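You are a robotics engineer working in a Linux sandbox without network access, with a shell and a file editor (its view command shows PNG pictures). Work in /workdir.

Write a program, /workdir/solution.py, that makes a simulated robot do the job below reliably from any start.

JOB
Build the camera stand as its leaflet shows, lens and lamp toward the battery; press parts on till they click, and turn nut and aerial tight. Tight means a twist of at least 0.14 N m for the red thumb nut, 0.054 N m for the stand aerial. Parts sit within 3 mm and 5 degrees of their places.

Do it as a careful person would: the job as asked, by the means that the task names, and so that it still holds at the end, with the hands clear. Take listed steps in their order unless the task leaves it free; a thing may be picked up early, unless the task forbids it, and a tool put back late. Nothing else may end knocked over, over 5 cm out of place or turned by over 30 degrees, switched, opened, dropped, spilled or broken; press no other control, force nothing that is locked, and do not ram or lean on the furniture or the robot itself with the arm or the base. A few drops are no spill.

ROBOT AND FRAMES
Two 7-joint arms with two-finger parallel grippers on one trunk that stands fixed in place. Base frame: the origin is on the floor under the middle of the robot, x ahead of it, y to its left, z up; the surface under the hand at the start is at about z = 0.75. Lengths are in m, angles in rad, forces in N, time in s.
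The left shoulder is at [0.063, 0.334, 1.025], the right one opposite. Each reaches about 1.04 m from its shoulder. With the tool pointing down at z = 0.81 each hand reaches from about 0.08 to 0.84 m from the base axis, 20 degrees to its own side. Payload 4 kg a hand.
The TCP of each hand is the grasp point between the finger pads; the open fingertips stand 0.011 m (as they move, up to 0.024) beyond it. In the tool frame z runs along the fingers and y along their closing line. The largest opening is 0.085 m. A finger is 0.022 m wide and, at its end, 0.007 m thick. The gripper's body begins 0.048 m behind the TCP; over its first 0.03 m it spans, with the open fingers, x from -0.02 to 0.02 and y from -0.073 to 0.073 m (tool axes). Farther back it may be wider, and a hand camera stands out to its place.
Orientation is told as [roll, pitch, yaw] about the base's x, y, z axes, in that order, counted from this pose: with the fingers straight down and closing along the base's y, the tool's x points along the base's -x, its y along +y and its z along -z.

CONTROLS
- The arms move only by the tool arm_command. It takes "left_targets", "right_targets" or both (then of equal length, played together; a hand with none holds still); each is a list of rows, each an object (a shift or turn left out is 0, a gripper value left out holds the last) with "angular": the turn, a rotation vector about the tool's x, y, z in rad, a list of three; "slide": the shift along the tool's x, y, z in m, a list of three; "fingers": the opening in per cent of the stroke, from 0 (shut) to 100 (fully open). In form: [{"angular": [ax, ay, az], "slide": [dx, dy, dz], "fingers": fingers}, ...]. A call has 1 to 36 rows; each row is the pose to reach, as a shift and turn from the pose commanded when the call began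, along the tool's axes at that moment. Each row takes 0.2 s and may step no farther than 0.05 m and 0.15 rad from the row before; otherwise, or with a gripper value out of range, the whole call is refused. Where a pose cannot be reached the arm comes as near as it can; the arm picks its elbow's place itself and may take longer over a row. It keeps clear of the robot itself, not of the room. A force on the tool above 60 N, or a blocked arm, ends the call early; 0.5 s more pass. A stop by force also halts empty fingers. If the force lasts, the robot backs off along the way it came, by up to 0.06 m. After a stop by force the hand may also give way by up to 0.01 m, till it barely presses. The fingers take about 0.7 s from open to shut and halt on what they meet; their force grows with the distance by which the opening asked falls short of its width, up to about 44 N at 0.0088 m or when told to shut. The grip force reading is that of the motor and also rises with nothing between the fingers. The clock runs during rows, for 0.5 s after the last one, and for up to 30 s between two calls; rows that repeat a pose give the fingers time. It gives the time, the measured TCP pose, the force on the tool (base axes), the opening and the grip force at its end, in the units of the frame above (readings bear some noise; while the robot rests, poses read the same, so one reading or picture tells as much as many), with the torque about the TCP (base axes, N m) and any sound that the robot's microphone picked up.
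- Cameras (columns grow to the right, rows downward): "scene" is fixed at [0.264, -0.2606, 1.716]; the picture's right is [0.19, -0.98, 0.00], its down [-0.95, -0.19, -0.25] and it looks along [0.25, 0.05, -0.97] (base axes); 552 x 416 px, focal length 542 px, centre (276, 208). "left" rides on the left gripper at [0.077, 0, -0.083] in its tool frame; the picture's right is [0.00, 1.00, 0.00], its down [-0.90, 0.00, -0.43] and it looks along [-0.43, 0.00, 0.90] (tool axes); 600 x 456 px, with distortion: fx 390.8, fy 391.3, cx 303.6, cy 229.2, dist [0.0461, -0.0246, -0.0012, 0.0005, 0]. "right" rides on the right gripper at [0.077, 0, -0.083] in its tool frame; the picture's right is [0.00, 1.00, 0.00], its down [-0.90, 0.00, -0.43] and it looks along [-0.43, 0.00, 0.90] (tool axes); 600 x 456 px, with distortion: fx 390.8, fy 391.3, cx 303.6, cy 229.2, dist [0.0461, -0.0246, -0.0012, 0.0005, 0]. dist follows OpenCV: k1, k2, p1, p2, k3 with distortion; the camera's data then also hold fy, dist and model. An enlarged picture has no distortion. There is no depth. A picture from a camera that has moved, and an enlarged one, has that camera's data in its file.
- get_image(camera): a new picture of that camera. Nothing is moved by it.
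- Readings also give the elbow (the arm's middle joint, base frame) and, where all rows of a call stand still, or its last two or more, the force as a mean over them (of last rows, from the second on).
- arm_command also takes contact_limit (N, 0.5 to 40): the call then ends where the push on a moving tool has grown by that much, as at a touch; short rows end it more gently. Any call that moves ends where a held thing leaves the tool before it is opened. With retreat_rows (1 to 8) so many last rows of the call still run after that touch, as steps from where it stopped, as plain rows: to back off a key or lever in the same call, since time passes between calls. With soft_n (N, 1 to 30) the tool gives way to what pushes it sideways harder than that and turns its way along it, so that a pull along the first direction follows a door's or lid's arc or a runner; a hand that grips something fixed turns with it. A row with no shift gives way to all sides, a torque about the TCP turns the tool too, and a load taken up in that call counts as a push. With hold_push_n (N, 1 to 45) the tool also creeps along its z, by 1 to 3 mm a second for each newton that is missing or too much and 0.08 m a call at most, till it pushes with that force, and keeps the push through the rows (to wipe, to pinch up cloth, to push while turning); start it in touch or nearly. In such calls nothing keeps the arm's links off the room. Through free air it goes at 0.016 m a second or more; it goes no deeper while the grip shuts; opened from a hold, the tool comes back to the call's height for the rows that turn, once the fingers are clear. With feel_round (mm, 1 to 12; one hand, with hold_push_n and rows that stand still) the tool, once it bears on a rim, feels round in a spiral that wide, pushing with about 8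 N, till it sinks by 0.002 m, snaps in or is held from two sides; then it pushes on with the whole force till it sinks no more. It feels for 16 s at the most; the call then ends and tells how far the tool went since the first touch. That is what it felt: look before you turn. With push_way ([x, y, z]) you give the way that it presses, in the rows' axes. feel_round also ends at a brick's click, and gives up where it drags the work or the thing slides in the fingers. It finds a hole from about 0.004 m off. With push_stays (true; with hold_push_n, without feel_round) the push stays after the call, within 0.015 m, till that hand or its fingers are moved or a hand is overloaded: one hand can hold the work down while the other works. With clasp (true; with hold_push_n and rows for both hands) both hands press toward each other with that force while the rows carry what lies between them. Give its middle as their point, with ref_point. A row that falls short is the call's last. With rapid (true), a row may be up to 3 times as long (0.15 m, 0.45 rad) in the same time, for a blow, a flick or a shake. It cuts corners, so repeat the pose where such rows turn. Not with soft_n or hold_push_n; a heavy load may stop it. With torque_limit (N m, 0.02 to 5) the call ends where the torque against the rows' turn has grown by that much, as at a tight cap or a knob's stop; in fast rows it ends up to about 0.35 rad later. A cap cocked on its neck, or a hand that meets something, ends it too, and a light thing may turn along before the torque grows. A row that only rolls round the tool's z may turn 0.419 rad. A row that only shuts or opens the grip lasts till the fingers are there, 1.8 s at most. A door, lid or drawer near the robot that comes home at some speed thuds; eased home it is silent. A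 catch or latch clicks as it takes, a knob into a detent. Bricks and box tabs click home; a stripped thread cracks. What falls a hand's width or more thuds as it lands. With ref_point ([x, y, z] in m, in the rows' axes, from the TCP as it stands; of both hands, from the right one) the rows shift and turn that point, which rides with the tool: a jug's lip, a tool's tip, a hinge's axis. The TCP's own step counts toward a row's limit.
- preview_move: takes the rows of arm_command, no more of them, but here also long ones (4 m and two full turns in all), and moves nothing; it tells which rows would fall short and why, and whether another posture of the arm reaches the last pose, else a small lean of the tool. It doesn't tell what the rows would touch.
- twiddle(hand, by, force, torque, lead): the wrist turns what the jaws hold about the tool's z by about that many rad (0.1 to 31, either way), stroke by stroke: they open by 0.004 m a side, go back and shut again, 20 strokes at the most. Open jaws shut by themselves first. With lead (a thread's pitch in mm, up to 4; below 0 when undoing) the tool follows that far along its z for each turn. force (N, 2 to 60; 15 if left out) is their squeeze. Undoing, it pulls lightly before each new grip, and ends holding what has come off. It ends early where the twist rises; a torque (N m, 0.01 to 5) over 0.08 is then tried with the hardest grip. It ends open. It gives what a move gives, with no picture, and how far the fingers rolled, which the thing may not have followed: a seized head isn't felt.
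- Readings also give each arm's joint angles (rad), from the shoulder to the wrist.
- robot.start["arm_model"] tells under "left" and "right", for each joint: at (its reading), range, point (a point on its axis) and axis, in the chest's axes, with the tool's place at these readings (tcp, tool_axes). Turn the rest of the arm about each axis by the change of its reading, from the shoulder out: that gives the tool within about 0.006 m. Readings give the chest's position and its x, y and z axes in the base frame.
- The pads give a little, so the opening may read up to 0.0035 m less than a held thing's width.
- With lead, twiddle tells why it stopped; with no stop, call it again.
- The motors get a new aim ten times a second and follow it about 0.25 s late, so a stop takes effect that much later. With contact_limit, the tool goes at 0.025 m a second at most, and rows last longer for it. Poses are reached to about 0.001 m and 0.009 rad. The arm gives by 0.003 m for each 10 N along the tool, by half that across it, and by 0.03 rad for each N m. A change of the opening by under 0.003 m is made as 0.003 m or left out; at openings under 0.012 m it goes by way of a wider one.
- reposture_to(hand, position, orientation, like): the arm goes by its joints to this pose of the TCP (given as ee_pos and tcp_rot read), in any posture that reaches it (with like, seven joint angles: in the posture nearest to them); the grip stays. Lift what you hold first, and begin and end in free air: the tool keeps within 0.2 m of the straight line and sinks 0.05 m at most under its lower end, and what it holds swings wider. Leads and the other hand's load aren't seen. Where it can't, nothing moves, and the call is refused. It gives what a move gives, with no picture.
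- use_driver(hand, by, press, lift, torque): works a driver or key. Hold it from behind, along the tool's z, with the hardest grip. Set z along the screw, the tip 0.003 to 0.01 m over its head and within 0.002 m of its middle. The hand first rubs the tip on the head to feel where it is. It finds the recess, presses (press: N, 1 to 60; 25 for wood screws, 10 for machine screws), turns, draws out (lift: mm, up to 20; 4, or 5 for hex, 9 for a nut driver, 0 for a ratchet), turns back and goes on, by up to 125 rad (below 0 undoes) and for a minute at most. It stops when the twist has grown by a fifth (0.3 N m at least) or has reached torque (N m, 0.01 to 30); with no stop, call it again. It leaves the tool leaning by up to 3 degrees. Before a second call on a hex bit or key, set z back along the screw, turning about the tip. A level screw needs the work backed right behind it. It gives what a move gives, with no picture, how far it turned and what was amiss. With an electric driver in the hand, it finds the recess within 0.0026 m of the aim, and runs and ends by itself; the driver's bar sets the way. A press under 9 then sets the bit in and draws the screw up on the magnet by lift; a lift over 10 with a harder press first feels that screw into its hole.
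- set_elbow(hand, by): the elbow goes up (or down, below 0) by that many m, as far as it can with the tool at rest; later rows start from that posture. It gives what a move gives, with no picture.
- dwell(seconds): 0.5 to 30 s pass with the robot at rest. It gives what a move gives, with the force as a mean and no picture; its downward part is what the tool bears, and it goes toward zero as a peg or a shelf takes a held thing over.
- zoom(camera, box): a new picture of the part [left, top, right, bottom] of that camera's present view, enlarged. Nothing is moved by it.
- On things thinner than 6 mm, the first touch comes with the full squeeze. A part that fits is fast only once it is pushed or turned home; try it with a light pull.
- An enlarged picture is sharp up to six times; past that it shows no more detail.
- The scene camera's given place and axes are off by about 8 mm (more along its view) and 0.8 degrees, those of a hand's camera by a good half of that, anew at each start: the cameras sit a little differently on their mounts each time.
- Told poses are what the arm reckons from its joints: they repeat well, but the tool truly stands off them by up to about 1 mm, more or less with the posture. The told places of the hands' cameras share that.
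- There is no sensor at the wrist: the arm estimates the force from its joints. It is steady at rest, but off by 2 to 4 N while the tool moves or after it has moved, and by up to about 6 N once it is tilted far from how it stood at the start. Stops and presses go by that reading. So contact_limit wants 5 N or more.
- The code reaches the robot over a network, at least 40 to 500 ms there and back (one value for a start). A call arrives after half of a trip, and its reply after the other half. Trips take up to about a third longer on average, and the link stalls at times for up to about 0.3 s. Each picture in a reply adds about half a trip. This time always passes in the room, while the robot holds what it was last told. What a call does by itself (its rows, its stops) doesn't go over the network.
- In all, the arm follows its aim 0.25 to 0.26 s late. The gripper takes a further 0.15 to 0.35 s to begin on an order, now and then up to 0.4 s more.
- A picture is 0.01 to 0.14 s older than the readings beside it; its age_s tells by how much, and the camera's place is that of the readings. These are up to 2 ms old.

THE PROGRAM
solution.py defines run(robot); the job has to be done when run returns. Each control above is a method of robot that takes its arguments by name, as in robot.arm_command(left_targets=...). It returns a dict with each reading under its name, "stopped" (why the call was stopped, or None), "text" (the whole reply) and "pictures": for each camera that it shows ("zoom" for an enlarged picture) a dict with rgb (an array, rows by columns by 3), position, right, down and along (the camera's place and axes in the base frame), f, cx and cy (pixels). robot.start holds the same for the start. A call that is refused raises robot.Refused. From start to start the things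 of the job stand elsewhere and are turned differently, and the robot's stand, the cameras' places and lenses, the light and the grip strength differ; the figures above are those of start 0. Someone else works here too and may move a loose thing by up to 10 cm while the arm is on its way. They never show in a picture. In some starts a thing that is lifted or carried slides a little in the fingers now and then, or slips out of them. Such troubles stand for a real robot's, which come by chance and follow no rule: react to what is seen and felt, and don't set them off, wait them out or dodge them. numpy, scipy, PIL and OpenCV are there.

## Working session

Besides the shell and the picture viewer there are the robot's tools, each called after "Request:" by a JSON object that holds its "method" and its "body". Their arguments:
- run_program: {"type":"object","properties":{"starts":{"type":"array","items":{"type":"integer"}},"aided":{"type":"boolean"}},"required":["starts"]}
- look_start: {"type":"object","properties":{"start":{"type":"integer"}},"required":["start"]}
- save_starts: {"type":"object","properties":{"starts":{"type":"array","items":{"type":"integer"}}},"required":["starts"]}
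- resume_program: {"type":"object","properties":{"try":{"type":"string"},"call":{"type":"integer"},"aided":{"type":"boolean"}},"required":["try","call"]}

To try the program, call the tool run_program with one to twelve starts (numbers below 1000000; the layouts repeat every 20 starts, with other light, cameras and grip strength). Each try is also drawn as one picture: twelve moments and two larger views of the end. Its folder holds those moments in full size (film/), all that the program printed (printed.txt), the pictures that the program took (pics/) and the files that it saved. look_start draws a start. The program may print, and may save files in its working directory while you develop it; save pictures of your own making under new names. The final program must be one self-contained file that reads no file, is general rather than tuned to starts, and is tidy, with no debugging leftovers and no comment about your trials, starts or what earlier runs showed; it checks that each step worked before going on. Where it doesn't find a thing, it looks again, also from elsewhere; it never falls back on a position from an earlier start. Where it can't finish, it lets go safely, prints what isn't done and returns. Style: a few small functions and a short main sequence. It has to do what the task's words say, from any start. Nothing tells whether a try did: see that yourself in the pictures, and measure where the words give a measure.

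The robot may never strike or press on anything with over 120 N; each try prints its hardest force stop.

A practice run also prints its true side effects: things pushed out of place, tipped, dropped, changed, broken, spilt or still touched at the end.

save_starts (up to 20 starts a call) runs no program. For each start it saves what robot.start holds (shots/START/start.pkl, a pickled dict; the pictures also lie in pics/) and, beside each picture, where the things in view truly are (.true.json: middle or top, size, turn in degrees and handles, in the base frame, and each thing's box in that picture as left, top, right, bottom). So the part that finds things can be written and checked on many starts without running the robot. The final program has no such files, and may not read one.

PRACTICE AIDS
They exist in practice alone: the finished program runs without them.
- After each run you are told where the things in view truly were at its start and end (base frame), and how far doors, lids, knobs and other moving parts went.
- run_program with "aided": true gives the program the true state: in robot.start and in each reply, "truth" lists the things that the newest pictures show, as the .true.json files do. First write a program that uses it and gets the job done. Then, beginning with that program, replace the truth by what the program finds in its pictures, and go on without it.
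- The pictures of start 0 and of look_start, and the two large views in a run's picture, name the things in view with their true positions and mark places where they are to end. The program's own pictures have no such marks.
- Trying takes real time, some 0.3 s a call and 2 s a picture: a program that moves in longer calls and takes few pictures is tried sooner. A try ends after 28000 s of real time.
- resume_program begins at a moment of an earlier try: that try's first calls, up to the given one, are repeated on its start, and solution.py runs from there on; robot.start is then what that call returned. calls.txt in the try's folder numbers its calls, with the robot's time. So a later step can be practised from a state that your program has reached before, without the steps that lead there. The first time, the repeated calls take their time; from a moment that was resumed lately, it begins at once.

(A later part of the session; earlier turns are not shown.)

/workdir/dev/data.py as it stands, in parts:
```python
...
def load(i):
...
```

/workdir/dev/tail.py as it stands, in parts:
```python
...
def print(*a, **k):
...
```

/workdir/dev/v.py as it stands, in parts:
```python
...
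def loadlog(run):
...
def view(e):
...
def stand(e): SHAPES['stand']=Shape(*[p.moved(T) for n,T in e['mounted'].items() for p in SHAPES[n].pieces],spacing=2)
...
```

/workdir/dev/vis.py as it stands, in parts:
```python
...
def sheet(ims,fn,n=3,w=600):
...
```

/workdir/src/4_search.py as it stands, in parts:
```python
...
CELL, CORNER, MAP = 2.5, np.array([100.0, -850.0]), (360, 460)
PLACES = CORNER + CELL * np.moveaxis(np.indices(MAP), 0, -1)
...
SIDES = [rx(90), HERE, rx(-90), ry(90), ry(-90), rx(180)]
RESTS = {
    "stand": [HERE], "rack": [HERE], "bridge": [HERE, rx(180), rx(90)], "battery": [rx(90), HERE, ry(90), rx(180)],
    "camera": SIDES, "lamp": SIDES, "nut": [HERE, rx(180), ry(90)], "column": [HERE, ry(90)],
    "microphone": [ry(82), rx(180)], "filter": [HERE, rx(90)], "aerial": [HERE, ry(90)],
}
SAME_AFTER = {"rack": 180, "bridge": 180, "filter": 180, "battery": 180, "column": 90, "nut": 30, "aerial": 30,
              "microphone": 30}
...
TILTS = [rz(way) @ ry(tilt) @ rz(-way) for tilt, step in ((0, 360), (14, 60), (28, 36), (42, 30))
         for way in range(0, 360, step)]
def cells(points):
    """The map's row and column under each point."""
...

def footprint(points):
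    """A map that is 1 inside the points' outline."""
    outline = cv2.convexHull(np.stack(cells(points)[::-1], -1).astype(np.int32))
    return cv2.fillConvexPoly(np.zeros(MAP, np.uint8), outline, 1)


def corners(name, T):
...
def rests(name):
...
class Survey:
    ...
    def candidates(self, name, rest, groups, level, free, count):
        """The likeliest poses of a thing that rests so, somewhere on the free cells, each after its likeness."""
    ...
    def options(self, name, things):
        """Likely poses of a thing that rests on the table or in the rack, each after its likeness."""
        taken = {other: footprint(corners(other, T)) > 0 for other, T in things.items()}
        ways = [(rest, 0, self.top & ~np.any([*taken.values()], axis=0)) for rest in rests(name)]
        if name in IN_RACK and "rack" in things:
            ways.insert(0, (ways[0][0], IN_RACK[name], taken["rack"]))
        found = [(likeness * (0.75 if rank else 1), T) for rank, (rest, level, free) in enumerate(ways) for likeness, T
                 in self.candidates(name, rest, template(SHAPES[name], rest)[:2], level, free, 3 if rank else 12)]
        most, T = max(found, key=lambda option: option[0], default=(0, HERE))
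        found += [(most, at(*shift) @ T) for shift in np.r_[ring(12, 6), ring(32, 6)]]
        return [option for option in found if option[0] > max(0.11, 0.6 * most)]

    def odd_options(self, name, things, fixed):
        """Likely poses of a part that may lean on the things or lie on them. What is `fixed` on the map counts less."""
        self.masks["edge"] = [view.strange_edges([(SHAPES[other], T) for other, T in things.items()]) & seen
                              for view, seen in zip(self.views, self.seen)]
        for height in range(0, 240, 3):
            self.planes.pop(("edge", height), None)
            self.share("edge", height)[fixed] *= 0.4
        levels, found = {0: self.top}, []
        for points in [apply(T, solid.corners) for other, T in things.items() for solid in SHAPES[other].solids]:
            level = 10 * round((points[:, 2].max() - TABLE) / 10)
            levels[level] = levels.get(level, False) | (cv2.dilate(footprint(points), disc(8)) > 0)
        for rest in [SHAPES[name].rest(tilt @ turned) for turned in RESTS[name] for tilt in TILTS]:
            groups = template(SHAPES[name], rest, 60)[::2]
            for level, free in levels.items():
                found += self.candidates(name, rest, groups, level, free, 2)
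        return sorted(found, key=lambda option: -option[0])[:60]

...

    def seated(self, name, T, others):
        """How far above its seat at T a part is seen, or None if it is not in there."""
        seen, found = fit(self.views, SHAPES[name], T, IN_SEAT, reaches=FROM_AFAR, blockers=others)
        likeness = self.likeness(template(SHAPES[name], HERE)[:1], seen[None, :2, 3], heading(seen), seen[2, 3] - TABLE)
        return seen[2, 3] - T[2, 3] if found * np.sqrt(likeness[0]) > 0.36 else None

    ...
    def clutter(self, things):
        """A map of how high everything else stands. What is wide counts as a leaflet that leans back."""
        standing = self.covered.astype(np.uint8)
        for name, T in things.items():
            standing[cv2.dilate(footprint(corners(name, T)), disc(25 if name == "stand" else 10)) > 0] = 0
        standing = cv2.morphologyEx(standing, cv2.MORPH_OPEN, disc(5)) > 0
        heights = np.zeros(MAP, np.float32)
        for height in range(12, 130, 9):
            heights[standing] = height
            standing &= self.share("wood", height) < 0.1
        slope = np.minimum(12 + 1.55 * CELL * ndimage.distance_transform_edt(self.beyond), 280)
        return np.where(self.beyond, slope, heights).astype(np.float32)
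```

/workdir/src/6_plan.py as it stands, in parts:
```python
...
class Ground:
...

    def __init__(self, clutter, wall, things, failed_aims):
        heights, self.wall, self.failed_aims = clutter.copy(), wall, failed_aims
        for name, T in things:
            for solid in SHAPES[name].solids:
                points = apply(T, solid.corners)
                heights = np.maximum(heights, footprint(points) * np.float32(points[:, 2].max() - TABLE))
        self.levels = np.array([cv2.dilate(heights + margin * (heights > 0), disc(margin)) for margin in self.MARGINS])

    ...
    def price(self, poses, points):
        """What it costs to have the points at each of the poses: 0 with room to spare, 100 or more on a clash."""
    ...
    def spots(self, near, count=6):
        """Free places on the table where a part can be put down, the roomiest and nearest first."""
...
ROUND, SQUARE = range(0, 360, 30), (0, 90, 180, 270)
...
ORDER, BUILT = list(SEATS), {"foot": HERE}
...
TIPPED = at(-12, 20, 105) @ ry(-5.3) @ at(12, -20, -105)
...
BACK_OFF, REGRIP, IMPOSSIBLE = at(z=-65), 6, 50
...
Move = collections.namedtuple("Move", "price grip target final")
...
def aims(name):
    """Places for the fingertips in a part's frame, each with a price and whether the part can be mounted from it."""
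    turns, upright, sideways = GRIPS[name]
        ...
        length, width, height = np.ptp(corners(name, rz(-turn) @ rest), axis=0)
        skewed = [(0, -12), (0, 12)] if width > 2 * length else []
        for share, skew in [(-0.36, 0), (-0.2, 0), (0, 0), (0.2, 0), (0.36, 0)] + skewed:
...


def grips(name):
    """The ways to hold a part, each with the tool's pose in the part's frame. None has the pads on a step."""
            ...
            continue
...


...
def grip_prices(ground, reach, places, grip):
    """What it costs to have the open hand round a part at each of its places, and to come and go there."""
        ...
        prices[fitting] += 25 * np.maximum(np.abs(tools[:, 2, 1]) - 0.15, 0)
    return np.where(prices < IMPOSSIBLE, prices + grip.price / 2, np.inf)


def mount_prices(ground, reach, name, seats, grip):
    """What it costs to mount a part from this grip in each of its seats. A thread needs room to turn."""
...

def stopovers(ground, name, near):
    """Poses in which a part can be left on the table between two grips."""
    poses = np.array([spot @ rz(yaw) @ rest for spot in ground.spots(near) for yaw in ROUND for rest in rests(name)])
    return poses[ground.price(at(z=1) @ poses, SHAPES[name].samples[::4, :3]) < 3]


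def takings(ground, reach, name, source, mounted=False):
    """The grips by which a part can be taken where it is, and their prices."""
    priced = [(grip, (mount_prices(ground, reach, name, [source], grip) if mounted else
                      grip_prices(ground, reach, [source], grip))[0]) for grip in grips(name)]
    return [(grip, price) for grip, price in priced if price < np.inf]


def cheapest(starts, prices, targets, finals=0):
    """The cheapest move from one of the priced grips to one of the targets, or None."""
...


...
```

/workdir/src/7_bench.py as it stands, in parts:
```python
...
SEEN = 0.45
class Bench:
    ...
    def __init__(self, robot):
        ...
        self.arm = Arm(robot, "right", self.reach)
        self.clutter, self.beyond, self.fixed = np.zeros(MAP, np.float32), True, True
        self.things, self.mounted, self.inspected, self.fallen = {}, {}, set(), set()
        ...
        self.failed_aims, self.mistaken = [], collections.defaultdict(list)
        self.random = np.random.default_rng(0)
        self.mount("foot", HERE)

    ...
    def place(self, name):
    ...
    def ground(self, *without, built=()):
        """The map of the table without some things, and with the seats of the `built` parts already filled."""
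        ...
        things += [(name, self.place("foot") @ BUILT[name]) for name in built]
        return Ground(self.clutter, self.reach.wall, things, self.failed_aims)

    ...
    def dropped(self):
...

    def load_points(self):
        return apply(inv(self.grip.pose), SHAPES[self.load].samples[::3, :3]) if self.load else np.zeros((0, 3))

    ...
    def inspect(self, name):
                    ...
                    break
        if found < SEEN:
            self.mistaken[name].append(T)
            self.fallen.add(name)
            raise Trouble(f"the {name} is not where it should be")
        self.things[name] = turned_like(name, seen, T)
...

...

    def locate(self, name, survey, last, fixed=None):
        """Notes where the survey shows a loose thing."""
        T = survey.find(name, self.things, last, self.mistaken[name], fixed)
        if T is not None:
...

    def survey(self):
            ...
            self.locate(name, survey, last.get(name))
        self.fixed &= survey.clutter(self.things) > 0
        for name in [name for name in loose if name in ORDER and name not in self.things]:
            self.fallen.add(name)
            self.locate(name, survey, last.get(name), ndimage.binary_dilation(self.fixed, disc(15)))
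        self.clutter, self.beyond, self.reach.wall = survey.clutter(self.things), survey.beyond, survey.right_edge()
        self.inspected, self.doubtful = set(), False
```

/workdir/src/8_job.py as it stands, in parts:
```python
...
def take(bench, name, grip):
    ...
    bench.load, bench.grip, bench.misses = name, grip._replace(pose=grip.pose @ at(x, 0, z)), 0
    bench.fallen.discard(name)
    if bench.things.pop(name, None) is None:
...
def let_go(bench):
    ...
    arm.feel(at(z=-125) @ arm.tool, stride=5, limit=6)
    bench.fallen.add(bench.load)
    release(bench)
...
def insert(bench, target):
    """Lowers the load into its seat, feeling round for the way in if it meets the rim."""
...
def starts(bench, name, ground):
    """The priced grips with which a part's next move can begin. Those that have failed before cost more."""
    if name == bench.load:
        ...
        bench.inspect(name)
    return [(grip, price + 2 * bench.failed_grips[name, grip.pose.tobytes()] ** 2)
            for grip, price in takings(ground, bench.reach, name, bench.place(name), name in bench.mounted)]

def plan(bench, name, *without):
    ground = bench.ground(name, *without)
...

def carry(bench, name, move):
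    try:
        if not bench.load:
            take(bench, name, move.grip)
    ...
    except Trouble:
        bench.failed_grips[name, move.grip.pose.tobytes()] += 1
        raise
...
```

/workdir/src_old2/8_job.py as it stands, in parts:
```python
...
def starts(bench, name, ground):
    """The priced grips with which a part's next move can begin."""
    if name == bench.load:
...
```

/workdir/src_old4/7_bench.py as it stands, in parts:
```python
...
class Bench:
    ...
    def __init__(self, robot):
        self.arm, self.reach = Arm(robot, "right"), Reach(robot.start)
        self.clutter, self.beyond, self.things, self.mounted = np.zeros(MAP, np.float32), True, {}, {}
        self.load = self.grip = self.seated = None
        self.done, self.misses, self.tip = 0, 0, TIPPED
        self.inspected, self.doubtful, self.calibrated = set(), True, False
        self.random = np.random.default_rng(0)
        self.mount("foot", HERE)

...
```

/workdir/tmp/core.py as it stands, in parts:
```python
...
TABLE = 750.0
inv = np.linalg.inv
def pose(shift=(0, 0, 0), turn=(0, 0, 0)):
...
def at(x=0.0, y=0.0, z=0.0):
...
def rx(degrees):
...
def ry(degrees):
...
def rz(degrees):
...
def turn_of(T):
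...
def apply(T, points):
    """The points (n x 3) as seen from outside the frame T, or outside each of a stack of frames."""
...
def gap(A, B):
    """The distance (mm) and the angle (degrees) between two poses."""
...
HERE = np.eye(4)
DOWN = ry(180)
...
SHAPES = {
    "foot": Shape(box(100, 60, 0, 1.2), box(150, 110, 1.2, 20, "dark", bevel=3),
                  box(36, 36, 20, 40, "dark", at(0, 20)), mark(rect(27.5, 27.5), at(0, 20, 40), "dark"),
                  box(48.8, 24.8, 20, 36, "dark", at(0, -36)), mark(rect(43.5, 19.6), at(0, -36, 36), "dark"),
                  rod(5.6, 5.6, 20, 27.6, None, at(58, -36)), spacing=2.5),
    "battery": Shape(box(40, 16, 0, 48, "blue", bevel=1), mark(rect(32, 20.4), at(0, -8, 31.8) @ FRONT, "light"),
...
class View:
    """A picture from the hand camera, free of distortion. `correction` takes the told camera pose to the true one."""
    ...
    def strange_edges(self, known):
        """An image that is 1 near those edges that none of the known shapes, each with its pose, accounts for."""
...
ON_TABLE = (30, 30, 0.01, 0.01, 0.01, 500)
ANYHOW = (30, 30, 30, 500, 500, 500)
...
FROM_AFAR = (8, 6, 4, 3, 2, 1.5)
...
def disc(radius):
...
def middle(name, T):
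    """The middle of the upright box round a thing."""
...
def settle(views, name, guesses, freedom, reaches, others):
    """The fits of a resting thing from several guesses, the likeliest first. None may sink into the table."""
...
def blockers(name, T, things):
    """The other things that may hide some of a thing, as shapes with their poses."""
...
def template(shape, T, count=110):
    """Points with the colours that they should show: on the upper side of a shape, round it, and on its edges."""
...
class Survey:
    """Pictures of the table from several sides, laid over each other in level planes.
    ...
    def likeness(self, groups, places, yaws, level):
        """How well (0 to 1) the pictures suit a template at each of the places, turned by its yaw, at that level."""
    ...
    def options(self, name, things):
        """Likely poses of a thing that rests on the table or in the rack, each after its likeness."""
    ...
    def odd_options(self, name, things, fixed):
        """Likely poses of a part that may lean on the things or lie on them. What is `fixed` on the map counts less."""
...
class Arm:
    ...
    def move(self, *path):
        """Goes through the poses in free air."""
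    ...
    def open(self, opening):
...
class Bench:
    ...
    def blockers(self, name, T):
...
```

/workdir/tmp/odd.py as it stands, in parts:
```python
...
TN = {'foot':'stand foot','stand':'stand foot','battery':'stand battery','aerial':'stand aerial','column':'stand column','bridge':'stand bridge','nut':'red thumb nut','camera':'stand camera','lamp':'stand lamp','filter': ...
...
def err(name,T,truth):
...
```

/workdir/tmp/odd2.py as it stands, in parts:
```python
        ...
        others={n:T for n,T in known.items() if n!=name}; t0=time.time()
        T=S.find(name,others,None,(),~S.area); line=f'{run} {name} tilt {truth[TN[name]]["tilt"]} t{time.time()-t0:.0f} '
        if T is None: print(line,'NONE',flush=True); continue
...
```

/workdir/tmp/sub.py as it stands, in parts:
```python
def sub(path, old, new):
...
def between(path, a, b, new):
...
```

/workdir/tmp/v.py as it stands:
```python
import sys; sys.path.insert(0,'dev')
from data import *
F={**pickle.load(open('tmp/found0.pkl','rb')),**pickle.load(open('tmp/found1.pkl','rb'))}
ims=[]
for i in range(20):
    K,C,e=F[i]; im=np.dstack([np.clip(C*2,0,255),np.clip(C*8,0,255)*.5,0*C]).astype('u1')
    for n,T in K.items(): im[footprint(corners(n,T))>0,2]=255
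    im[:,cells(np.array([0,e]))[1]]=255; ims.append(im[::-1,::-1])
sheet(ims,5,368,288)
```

View /workdir/tmp/a.png

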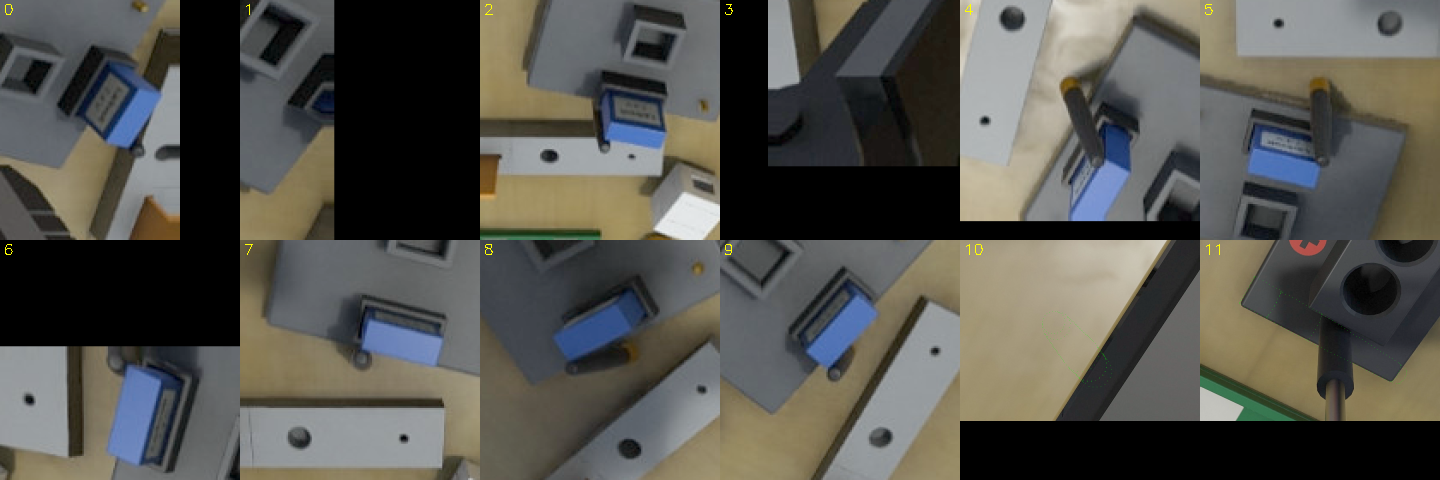

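```bash
cd /workdir/tmp; cat > t4.py <<'EOF'
from odd import *
L=loadlog('046_start9'); w=L[394:404]; e=w[-1]; stand(e); things={n:T for n,T in e['things'].items() if n!='aerial'}; truth=e['truth']
fixed=np.all([x['clutter']>0 for x in L[:404] if 'clutter' in x],0); fixed=ndimage.binary_dilation(fixed,disc(15))
S=Survey([view(x) for x in w]); n='aerial'; c=1000*np.array(truth[TN[n]]['centre']); B=blockers(n,at(*c),things)
T,f=settle(S.views,n,[at(*c)@rz(a)@ry(16)@at(*-SHAPES[n].middle) for a in range(0,360,20)],ANYHOW,FROM_AFAR,B)[0]; print(f,err(n,T,truth),T[:3,2])
opts=S.odd_options(n,things,fixed)
rest=SHAPES[n].rest(pose(turn=turn_of(T))); G=template(SHAPES[n],rest,60); print([len(g) for g in G],[S.likeness([g],middle(n,T)[None,:2],np.zeros(1),0) for g in G])
for lk,O in opts[:60]:
    O2,f=settle(S.views,n,[O],ANYHOW,FROM_AFAR,blockers(n,O,things))[0]
    if err(n,O2,truth)[0]<15 or f*lk**.5>.17: print('%.2f %.2f %.2f'%(lk,f,f*lk**.5),middle(n,O2).round(),np.array(err(n,O2,truth)))
print(opts[-1][0])
for lk,O in S.options(n,things):
    O2,f=settle(S.views,n,[O],ON_TABLE,FROM_AFAR,blockers(n,O,things))[0]
    if f*lk**.5>.17: print('plain %.2f %.2f %.2f'%(lk,f,f*lk**.5),middle(n,O2).round())
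pickle.dump((w,fixed,View.correction),open('case_aerial.pkl','wb'))
EOF
python3 t4.py
```

```text
0.6618518002435637 (np.float64(1.4489487816580229), np.float64(0.583761910031324)) [-0.01 -0.29  0.96]
[60, 60, 60] [array([0.44], dtype=float32), array([0.61], dtype=float32), array([0.65], dtype=float32)]
0.66 0.34 0.28 [ 501. -732.  783.] [551.7   16.64]
0.65 0.30 0.24 [ 202. -290.  774.] [333.17 110.78]
0.64 0.22 0.17 [ 202. -266.  787.] [324.71  26.53]
0.63 0.34 0.27 [ 197. -282.  779.] [333.55  30.19]
0.61 0.25 0.20 [ 198. -273.  784.] [330.06  25.67]
0.61 0.26 0.20 [ 199. -289.  780.] [334.07  24.98]
0.60 0.23 0.18 [ 189. -279.  786.] [340.48  40.51]
0.60 0.34 0.26 [ 197. -282.  779.] [333.48  30.17]
0.59 0.30 0.23 [ 193. -306.  777.] [344.59  28.43]
0.58 0.29 0.22 [ 199. -189.  779.] [314.98  26.82]
0.58 0.32 0.25 [ 191. -309.  776.] [347.65  40.68]
0.57 0.26 0.20 [ 201. -242.  780.] [319.82  26.04]
0.50 0.30 0.21 [ 177. -283.  774.] [352.6   50.21]
0.47 0.25 0.17 [ 696. -718.  784.] [567.09  11.51]
0.46442848
plain 0.35 0.41 0.25 [562.  59. 756.]
plain 0.35 0.44 0.26 [674. 128. 756.]
plain 0.35 0.45 0.26 [566.  59. 756.]
plain 0.35 0.37 0.22 [564.  59. 756.]
plain 0.35 0.41 0.24 [562.  63. 756.]
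plain 0.35 0.42 0.25 [562.  59. 756.]
plain 0.35 0.42 0.25 [562.  59. 756.]
plain 0.35 0.29 0.17 [562.  48. 756.]
plain 0.35 0.41 0.24 [566.  59. 756.]
plain 0.35 0.31 0.19 [574.  64. 756.]
plain 0.35 0.29 0.17 [562.  72. 756.]
```

```bash
cd /workdir/tmp; cat > t5.py <<'EOF'
from odd import *
w,fixed,View.correction=pickle.load(open('case_aerial.pkl','rb')); e=w[-1]; stand(e); S=Survey([view(x) for x in w])
g=lambda m: np.dstack([np.uint8(np.clip(m,0,1)*255)]*3)[::-1,::-1]
sheet([g(fixed*1.),g(e['clutter']/60),g(S.top*.5+S.covered*.3)],3,460,360)
EOF
python3 t5.py
```

```text
(no output)
```

View /workdir/tmp/a.png

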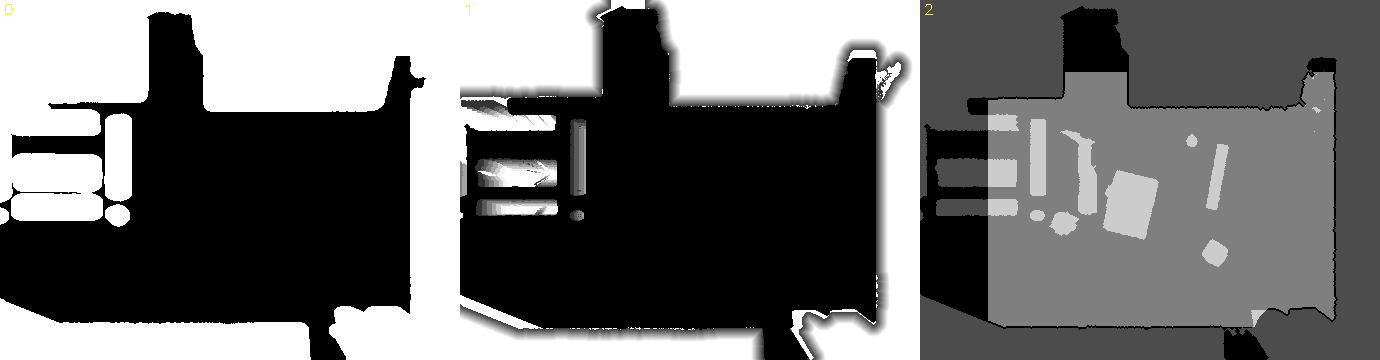

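```bash
cd /workdir/tmp && cat > ed.py <<'EOF'
from sub import *
between('src/4_search.py','    def odd_options(','    def seated(','''    def odd_options(self, name, things, near):
        """Likely poses of a part that has fallen near a place and may lean on the things or lie on them."""
        self.masks["edge"] = [view.strange_edges([(SHAPES[other], T) for other, T in things.items()]) & seen
                              for view, seen in zip(self.views, self.seen)]
        for height in range(0, 240, 3):
            self.planes.pop(("edge", height), None)
            self.share("edge", height)[grown(self.beyond, 25)] *= 0.4
        levels, found = collections.defaultdict(bool), []
        for points in [apply(T, solid.corners) for other, T in things.items() for solid in SHAPES[other].solids]:
            levels[0] |= grown(footprint(points), 0.8 * np.ptp(SHAPES[name].corners, axis=0).max())
            levels[10 * round((points[:, 2].max() - TABLE) / 10)] |= grown(footprint(points), 8)
        area = self.top & (np.linalg.norm(PLACES - near, axis=-1) < 220)
        for rest in [SHAPES[name].rest(tilt @ turned) for turned in RESTS[name] for tilt in TILTS]:
            groups = template(SHAPES[name], rest, 60)[::2]
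            for level, free in levels.items():
                found += self.candidates(name, rest, groups, level, free & area, 2)
        return sorted(found, key=lambda option: -option[0])[:60]

    def find(self, name, things, last=None, mistaken=(), fallen=None):
        """The pose of a thing among the other things, or None. If it has `fallen` at a place, it may lie any way.

        Its `last` pose is tried with the rest, and the `mistaken` poses count for less.
        """
        plain = self.options(name, things) + ([] if last is None else [(0.35, last)])
        odd = [] if fallen is None else self.odd_options(name, things, fallen)
        best, best_merit = None, 0.22
        for number, (likeness, T) in enumerate(plain + odd):
            freedom = ON_TABLE if number < len(plain) else ANYHOW
            T, found = settle(self.views, name, [T], freedom, FROM_AFAR, blockers(name, T, things))[0]
            merit = found * np.sqrt(likeness) * 0.7 ** sum(max(gap(T, other)) < 15 for other in mistaken)
            if fallen is not None:
                merit /= 1 + np.square((T[:2, 3] - fallen) / 450).sum()
            best, best_merit = (T, merit) if merit > best_merit else (best, best_merit)
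        return best

''')
sub('src/4_search.py','''def footprint(points):
    """A map that is 1 inside the points' outline."""
    outline = cv2.convexHull(np.stack(cells(points)[::-1], -1).astype(np.int32))
    return cv2.fillConvexPoly(np.zeros(MAP, np.uint8), outline, 1)
''','''def grown(area, radius):
    return cv2.dilate(np.uint8(area), disc(radius)) > 0


def footprint(points):
    """A map that is true inside the points' outline."""
    outline = cv2.convexHull(np.stack(cells(points)[::-1], -1).astype(np.int32))
    return cv2.fillConvexPoly(np.zeros(MAP, np.uint8), outline, 1) > 0
''')
sub('src/4_search.py','footprint(corners(other, T)) > 0 for','footprint(corners(other, T)) for')
sub('src/4_search.py','''standing[cv2.dilate(footprint(corners(name, T)), disc(25 if name == "stand" else 10)) > 0] = 0''','''standing[grown(footprint(corners(name, T)), 25 if name == "stand" else 10)] = 0''')
between('src/4_search.py','RESTS = {','SAME_AFTER =','''RESTS = {
    "stand": [HERE], "rack": [HERE], "bridge": [HERE, rx(180), rx(138.4), rx(90), ry(90)],
    "battery": [rx(90), HERE, ry(90), rx(180)], "camera": SIDES, "lamp": SIDES, "nut": [HERE, rx(180), ry(90)],
    "column": [HERE, ry(90)], "microphone": [ry(82), rx(180)], "filter": [HERE, rx(90)], "aerial": [HERE, ry(90)],
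}
''')
# bench
between('src/7_bench.py','        self.clutter, self.beyond, self.fixed =','        self.random =','''        self.clutter, self.beyond, self.things, self.mounted = np.zeros(MAP, np.float32), True, {}, {}
        self.load = self.grip = self.seated = None
        self.done, self.misses, self.tip, self.doubtful, self.calibrated = 0, 0, TIPPED, True, False
        self.inspected, self.fallen, self.mistaken = set(), {}, collections.defaultdict(list)
        self.failed_aims, self.failed_grips, self.cleared = [], collections.Counter(), collections.Counter()
''')
sub('src/7_bench.py','things, self.failed_aims)','things, self.failed_aims, self.failed_grips)')
sub('src/7_bench.py','''    def load_points(self):''','''    def lose(self, name):
        """Notes that a part has to be looked for round the place where it was last."""
        self.fallen[name] = middle(name, self.place(name))[:2]

    def load_points(self):''')
sub('src/7_bench.py','''        if found < SEEN:
            self.mistaken[name].append(T)
            self.fallen.add(name)
''','''        if found < SEEN + 0.1 * fallen:
            self.mistaken[name].append(T)
            self.fallen.setdefault(name, T[:2, 3])
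''')
sub('src/7_bench.py','def locate(self, name, survey, last, fixed=None):','def locate(self, name, survey, last):')
sub('src/7_bench.py','self.mistaken[name], fixed)','self.mistaken[name], self.fallen.get(name))')
between('src/7_bench.py','        self.fixed &=','        self.clutter, self.beyond, self.reach.wall =','''        for name in [name for name in loose if name in ORDER and name not in self.things]:
            self.fallen.setdefault(name, last.get(name, self.things.get("rack", stand))[:2, 3])
            self.locate(name, survey, last.get(name))
''')
# plan
sub('src/6_plan.py','''things, failed_aims):
        heights, self.wall, self.failed_aims = clutter.copy(), wall, failed_aims
''','''things, failed_aims, failed_grips):
        heights, self.wall, self.failed_aims, self.failed_grips = clutter.copy(), wall, failed_aims, failed_grips
''')
sub('src/6_plan.py','''prices + grip.price / 2, np.inf)''','''prices + grip.price / 2 + ground.failed_grips[grip.pose.tobytes()] ** 2, np.inf)''')
sub('src/6_plan.py','''    return np.where(prices < IMPOSSIBLE, prices + grip.price / 2 + ground.failed_grips[grip.pose.tobytes()] ** 2, np.inf)''','''    prices[prices > IMPOSSIBLE] = np.inf
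    return prices + grip.price / 2 + ground.failed_grips[grip.pose.tobytes()] ** 2''')
between('src/6_plan.py','        skewed = [','def grips(','''        ways = [(share, 0, 0) for share in (-0.36, -0.2, 0, 0.2, 0.36)] + [(0, 0, 35), (0, 0, -55)]
        for share, skew, lean in ways + [(0, -12, 0), (0, 12, 0)] * int(width > 2 * length):
            aim = inv(rest) @ rz(turn + skew) @ at(share * min(length, 100), 0, max(height - 28, 0)) @ ry(lean) @ DOWN
            yield aim, 6 + 10 * abs(share) + abs(skew) / 3 + abs(lean) / 30, False


''')
between('src/6_plan.py','def stopovers(','def takings(','''def stopovers(ground, name, near):
    """Poses in which a part can be left on the table between two grips, and a price for those that are unsteady."""
    poses = np.array([spot @ rz(yaw) @ rest for spot in ground.spots(near) for yaw in ROUND for rest in rests(name)])
    sizes = np.array([np.ptp(corners(name, rest), axis=0) for rest in rests(name)])
    prices = np.resize(5 * (sizes[:, :2].min(1) < 0.15 * sizes[:, 2]), len(poses))
    free = ground.price(at(z=1) @ poses, SHAPES[name].samples[::4, :3]) < 3
    return poses[free], prices[free]


''')
between('src/6_plan.py','def cheapest(',None,'''def cheapest(source, starts, prices, targets, finals=0):
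    """The cheapest move from one of the priced grips to one of the targets, or None. Long ways cost a little."""
    ways = [np.dot(gap(source, target), [1 / 400, 1 / 150]) for target in targets]
    moves = [Move(price + extra + way, grip, target, number < finals) for (grip, price), row in zip(starts, prices)
             for number, (target, way, extra) in enumerate(zip(targets, ways, row)) if extra < np.inf]
    return min(moves, key=lambda move: move.price, default=None)


def move_aside(ground, reach, name, source, starts):
    """The cheapest move of a part to a free place."""
    stops, unsteady = stopovers(ground, name, middle(name, source))
    return cheapest(source, starts, [grip_prices(ground, reach, stops, grip) + unsteady for grip, _ in starts], stops)


def move_on(ground, reach, name, source, starts, seats):
    """The first of the cheapest row of moves that brings a part into one of its seats."""
    mounting = [mount_prices(ground, reach, name, seats, grip) for grip, _ in starts]
    direct = cheapest(source, starts, mounting, seats, len(seats))
    if not starts or (direct and direct.price < 2 * REGRIP):
        return direct
    ways = [grip for grip, _ in starts] + [grip for grip in grips(name) if grip.price == 0]
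    stops, unsteady = stopovers(ground, name, middle(name, source))
    prices = mounting = np.array([mount_prices(ground, reach, name, seats, grip) for grip in ways])
    stopping = np.array([grip_prices(ground, reach, stops, grip) for grip in ways])
    for _ in range(5):
        onward = (stopping + prices.min(1)[:, None])[len(starts):].min(0)
        prices = np.c_[mounting, stopping + REGRIP + unsteady + onward]
    return cheapest(source, starts, prices, [*seats, *stops], len(seats))


''')
# job
p='/workdir/src/8_job.py'; s=open(p).read()
s=s.replace('bench.fallen.add(bench.load)','bench.lose(bench.load)').replace('bench.fallen.discard(name)','bench.fallen.pop(name, None)')
open(p,'w').write(s)
sub('src/8_job.py',''' can begin. Those that have failed before cost more."""''',''' can begin."""''')
between('src/8_job.py','    return [(grip, price + 2 * bench','def plan(','''    return takings(ground, bench.reach, name, bench.place(name), name in bench.mounted)


''')
sub('src/8_job.py','''def carry(bench, name, move):
''','''def carry(bench, name, move):
    """Takes a part to the move's target. A grip that leads to trouble costs more from then on."""
''')
sub('src/8_job.py','bench.failed_grips[name, move.grip.pose.tobytes()] += 1','bench.failed_grips[move.grip.pose.tobytes()] += 0.4 if bench.dropped() else 1')
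sub('tmp/odd2.py','S.find(name,others,None,(),~S.area)','S.find(name,others,None,(),1000*np.array(truth[TN[name]]["centre"][:2])+[50,-60])')
for f in ('plan.py','plan2.py'):
    p='/workdir/tmp/'+f; s=open(p).read().replace(',[])',',[],collections.Counter())'); open(p,'w').write(s)
EOF
python3 ed.py; cd ..; python3 - <<'EOF'
import sys; sys.path.insert(0,'/workdir/dev')
from v import *
sl=lambda t: round(np.degrees(np.arctan2(t[2,0],-t[2,2])))
print(sl(ry(35)@DOWN),sl(ry(-55)@DOWN),{n:len(list(grips(n))) for n in ORDER})
EOF
(python3 tmp/plan2.py "range(0,6)" bridge:1 bridge:2 bridge:3 filter:1 > tmp/o1.txt 2>&1 & python3 tmp/plan.py "range(20)" > tmp/o2.txt 2>&1; wait); cat tmp/o1.txt | cut -c1-3,26-; cat tmp/o2.txt
```

```text
35 -55 {'battery': 316, 'aerial': 184, 'column': 120, 'bridge': 188, 'nut': 352, 'camera': 432, 'lamp': 432, 'filter': 152, 'microphone': 160}
 0 0 |bri1 28(0,0) 21(-35,55) 10(-35,55) 1(0,0) |bri2 FAIL20 |bri3 FAIL12 |fil1 14(-35,55) 2(0,0)
 1  |bri1 24(-35,-35) 18(-35,55) 7(-35,55) 2(0,0) |bri2 FAIL22 |bri3 FAIL14 |fil1 18(0,0) 13(-35,55) 2(0,0)
 2 90 |bri1 19(-35,55) 8(-35,55) 3(0,0) |bri2 FAIL24 |bri3 FAIL18 |fil1 19(0,0) 13(-35,55) 3(0,0)
 3 0 |bri1 27(0,0) 21(55,-35) 9(-35,55) 2(0,0) |bri2 FAIL20 |bri3 FAIL12 |fil1 24(0,0) 14(-35,55) 2(0,0)
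 4 0 |bri1 22(-35,55) 8(55,-35) 2(0,0) |bri2 FAIL22 |bri3 FAIL14 |fil1 20(0,0) 14(-35,55) 2(0,0)
 5 2 |bri1 25(0,0) 18(-35,55) 7(55,-35) 1(0,0) |bri2 FAIL20 |bri3 FAIL12 |fil1 13(-35,55) 2(0,0)
 0 |bat 15(0,0) 8(-35,55) 1 |aer 2 |col 1 |bri 2 |nut 2 |cam 13(0,0) 7(-35,55) 2 |lam 15(0,0) 7(55,-35) 1 |fil 2 |mic 24(43,43) 18(47,-35)   30s
 1 |bat 16(0,0) 8(55,-35) 2 |aer 2 |col 2 |bri 2 |nut 2 |cam 12(-35,55) 6 |lam 8(-35,55) 2 |fil 3 |mic 28(0,0)*6w59 17(47,-35)   21s
 2 |bat 7(-35,55) 2 |aer 1 |col 1 |bri 2 |nut 2 |cam 15(0,0) 7(-35,55) 3 |lam 13(-35,-35) 8(55,-35) 1 |fil 3 |mic 22(8,8) 16(47,-35)   28s
 3 |bat 14(0,0) 7(-35,55) 1 |aer 2 |col 1 |bri 2 |nut 1 |cam 14(0,0) 7(55,-35) 1 |lam 13(0,0) 8(-35,55) 1 |fil 2 |mic 36(0,0)*10w59 16(47,-35)   26s
 4 |bat 14(35,35) 8(-35,55) 2 |aer 2 |col 1 |bri 1 |nut 7 |cam 15(0,0) 8(55,-35) 1 |lam 17(0,0) 8(-35,55) 1 |fil 2 |mic 23(-8,-8) 17(47,-35)   29s
 5 |bat 14(0,0) 8(-35,55) 1 |aer FAIL89 early 0 |col 1 |bri 2 |nut 1 |cam 9(-35,55) 1 |lam 14(0,0) 8(-35,55) 1 |fil 2 |mic 26(27,27) 16(47,-35)   29s
 6 |bat 15(0,0) 7(55,-35) 1 |aer 2 |col 0 |bri 3 |nut 2 |cam 8(55,-35) 1 |lam 15(0,0) 8(-35,55) 2 |fil 2 |mic 33(0,0)*10w21 16(47,-35)   25s
 7 |bat 14(0,0) 8(-35,55) 2 |aer 1 |col 1 |bri 3 |nut 2 |cam 14(-35,-35) 9(-35,55) 2 |lam 14(0,0) 8(-35,55) 1 |fil 2 |mic 28(0,0)*6w59 17(47,-35)   33s
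 8 |bat 11(-35,55) 2 |aer 2 |col 3 |bri 19(0,0)*8w30 3 |nut 2 |cam 8(-35,55) 1 |lam 9(55,-35) 2 |fil 3 |mic 22(-43,-43) 16(47,-35)   22s
 9 |bat 8(-35,55) 1 |aer 1 |col 1 |bri 3 |nut 2 |cam 14(-35,55) 2 |lam 14(-35,-35) 8(-35,55) 2 |fil 3 |mic 23(8,8) 16(47,-35)   26s
10 |bat 11(-35,55) 1 |aer 2 |col 1 |bri 8(35,35) 1 |nut 2 |cam 11(-35,55) 2 |lam 23(0,0)*6w52 11(55,-35) 1 |fil 2 |mic 17(47,-35)   23s
11 |bat 20(0,0)*6w48 8(-35,55) 1 |aer 1 |col 1 |bri 3 |nut 1 |cam 13(0,0) 7(-35,55) 1 |lam 7(55,-35) 2 |fil 2 |mic 32(43,43)*8w14 17(47,-35)   26s
12 |bat 13(0,0) 8(-35,55) 2 |aer 2 |col 1 |bri 2 |nut 2 |cam 7(-35,55) 2 |lam 9(-35,55) 2 |fil 3 |mic 22(-8,-8) 16(47,-35)   24s
13 |bat 8(-35,55) 2 |aer 2 |col 1 |bri 1 |nut 2 |cam 13(0,0) 7(55,-35) 2 |lam 13(-35,-35) 7(-35,55) 2 |fil 2 |mic 18(47,-35)   28s
14 |bat 13(0,0) 7(-35,55) 2 |aer 2 |col 1 |bri 3 |nut 3 |cam 12(-35,55) 2 |lam 14(0,0) 9(-35,55) 2 |fil 2 |mic 33(0,0)*8w59 16(47,-35)   28s
15 |bat 9(-35,55) 2 |aer 2 |col 1 |bri 16(35,35)*5w30 1 |nut 1 |cam 24(0,0)*6w48 8(55,-35) 1 |lam 23(0,0)*8w52 10(-35,55) 2 |fil 2 |mic 17(47,-35)   25s
16 |bat 8(-35,55) 2 |aer 3 |col 2 |bri 3 |nut 2 |cam 7(-35,55) 2 |lam 13(0,0) 7(-35,55) 2 |fil 3 |mic 19(47,-35)   23s
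17 |bat 10(-35,55) 2 |aer 2 |col 1 |bri 2 |nut 1 |cam 10(-35,55) 2 |lam 13(0,0) 7(-35,55) 1 |fil 2 |mic 22(-8,-8) 17(47,-35)   24s
18 |bat 15(0,0) 9(-35,55) 3 |aer 2 |col 1 |bri 2 |nut 2 |cam 10(-35,55) 2 |lam 13(0,0) 7(-35,55) 2 |fil 3 |mic 22(8,8) 16(47,-35)   27s
19 |bat 9(-35,55) 2 |aer 1 |col 2 |bri 2 |nut 2 |cam 13(0,0) 7(-35,55) 1 |lam 10(-35,55) 1 |fil 2 |mic 19(47,-35)   22s
```

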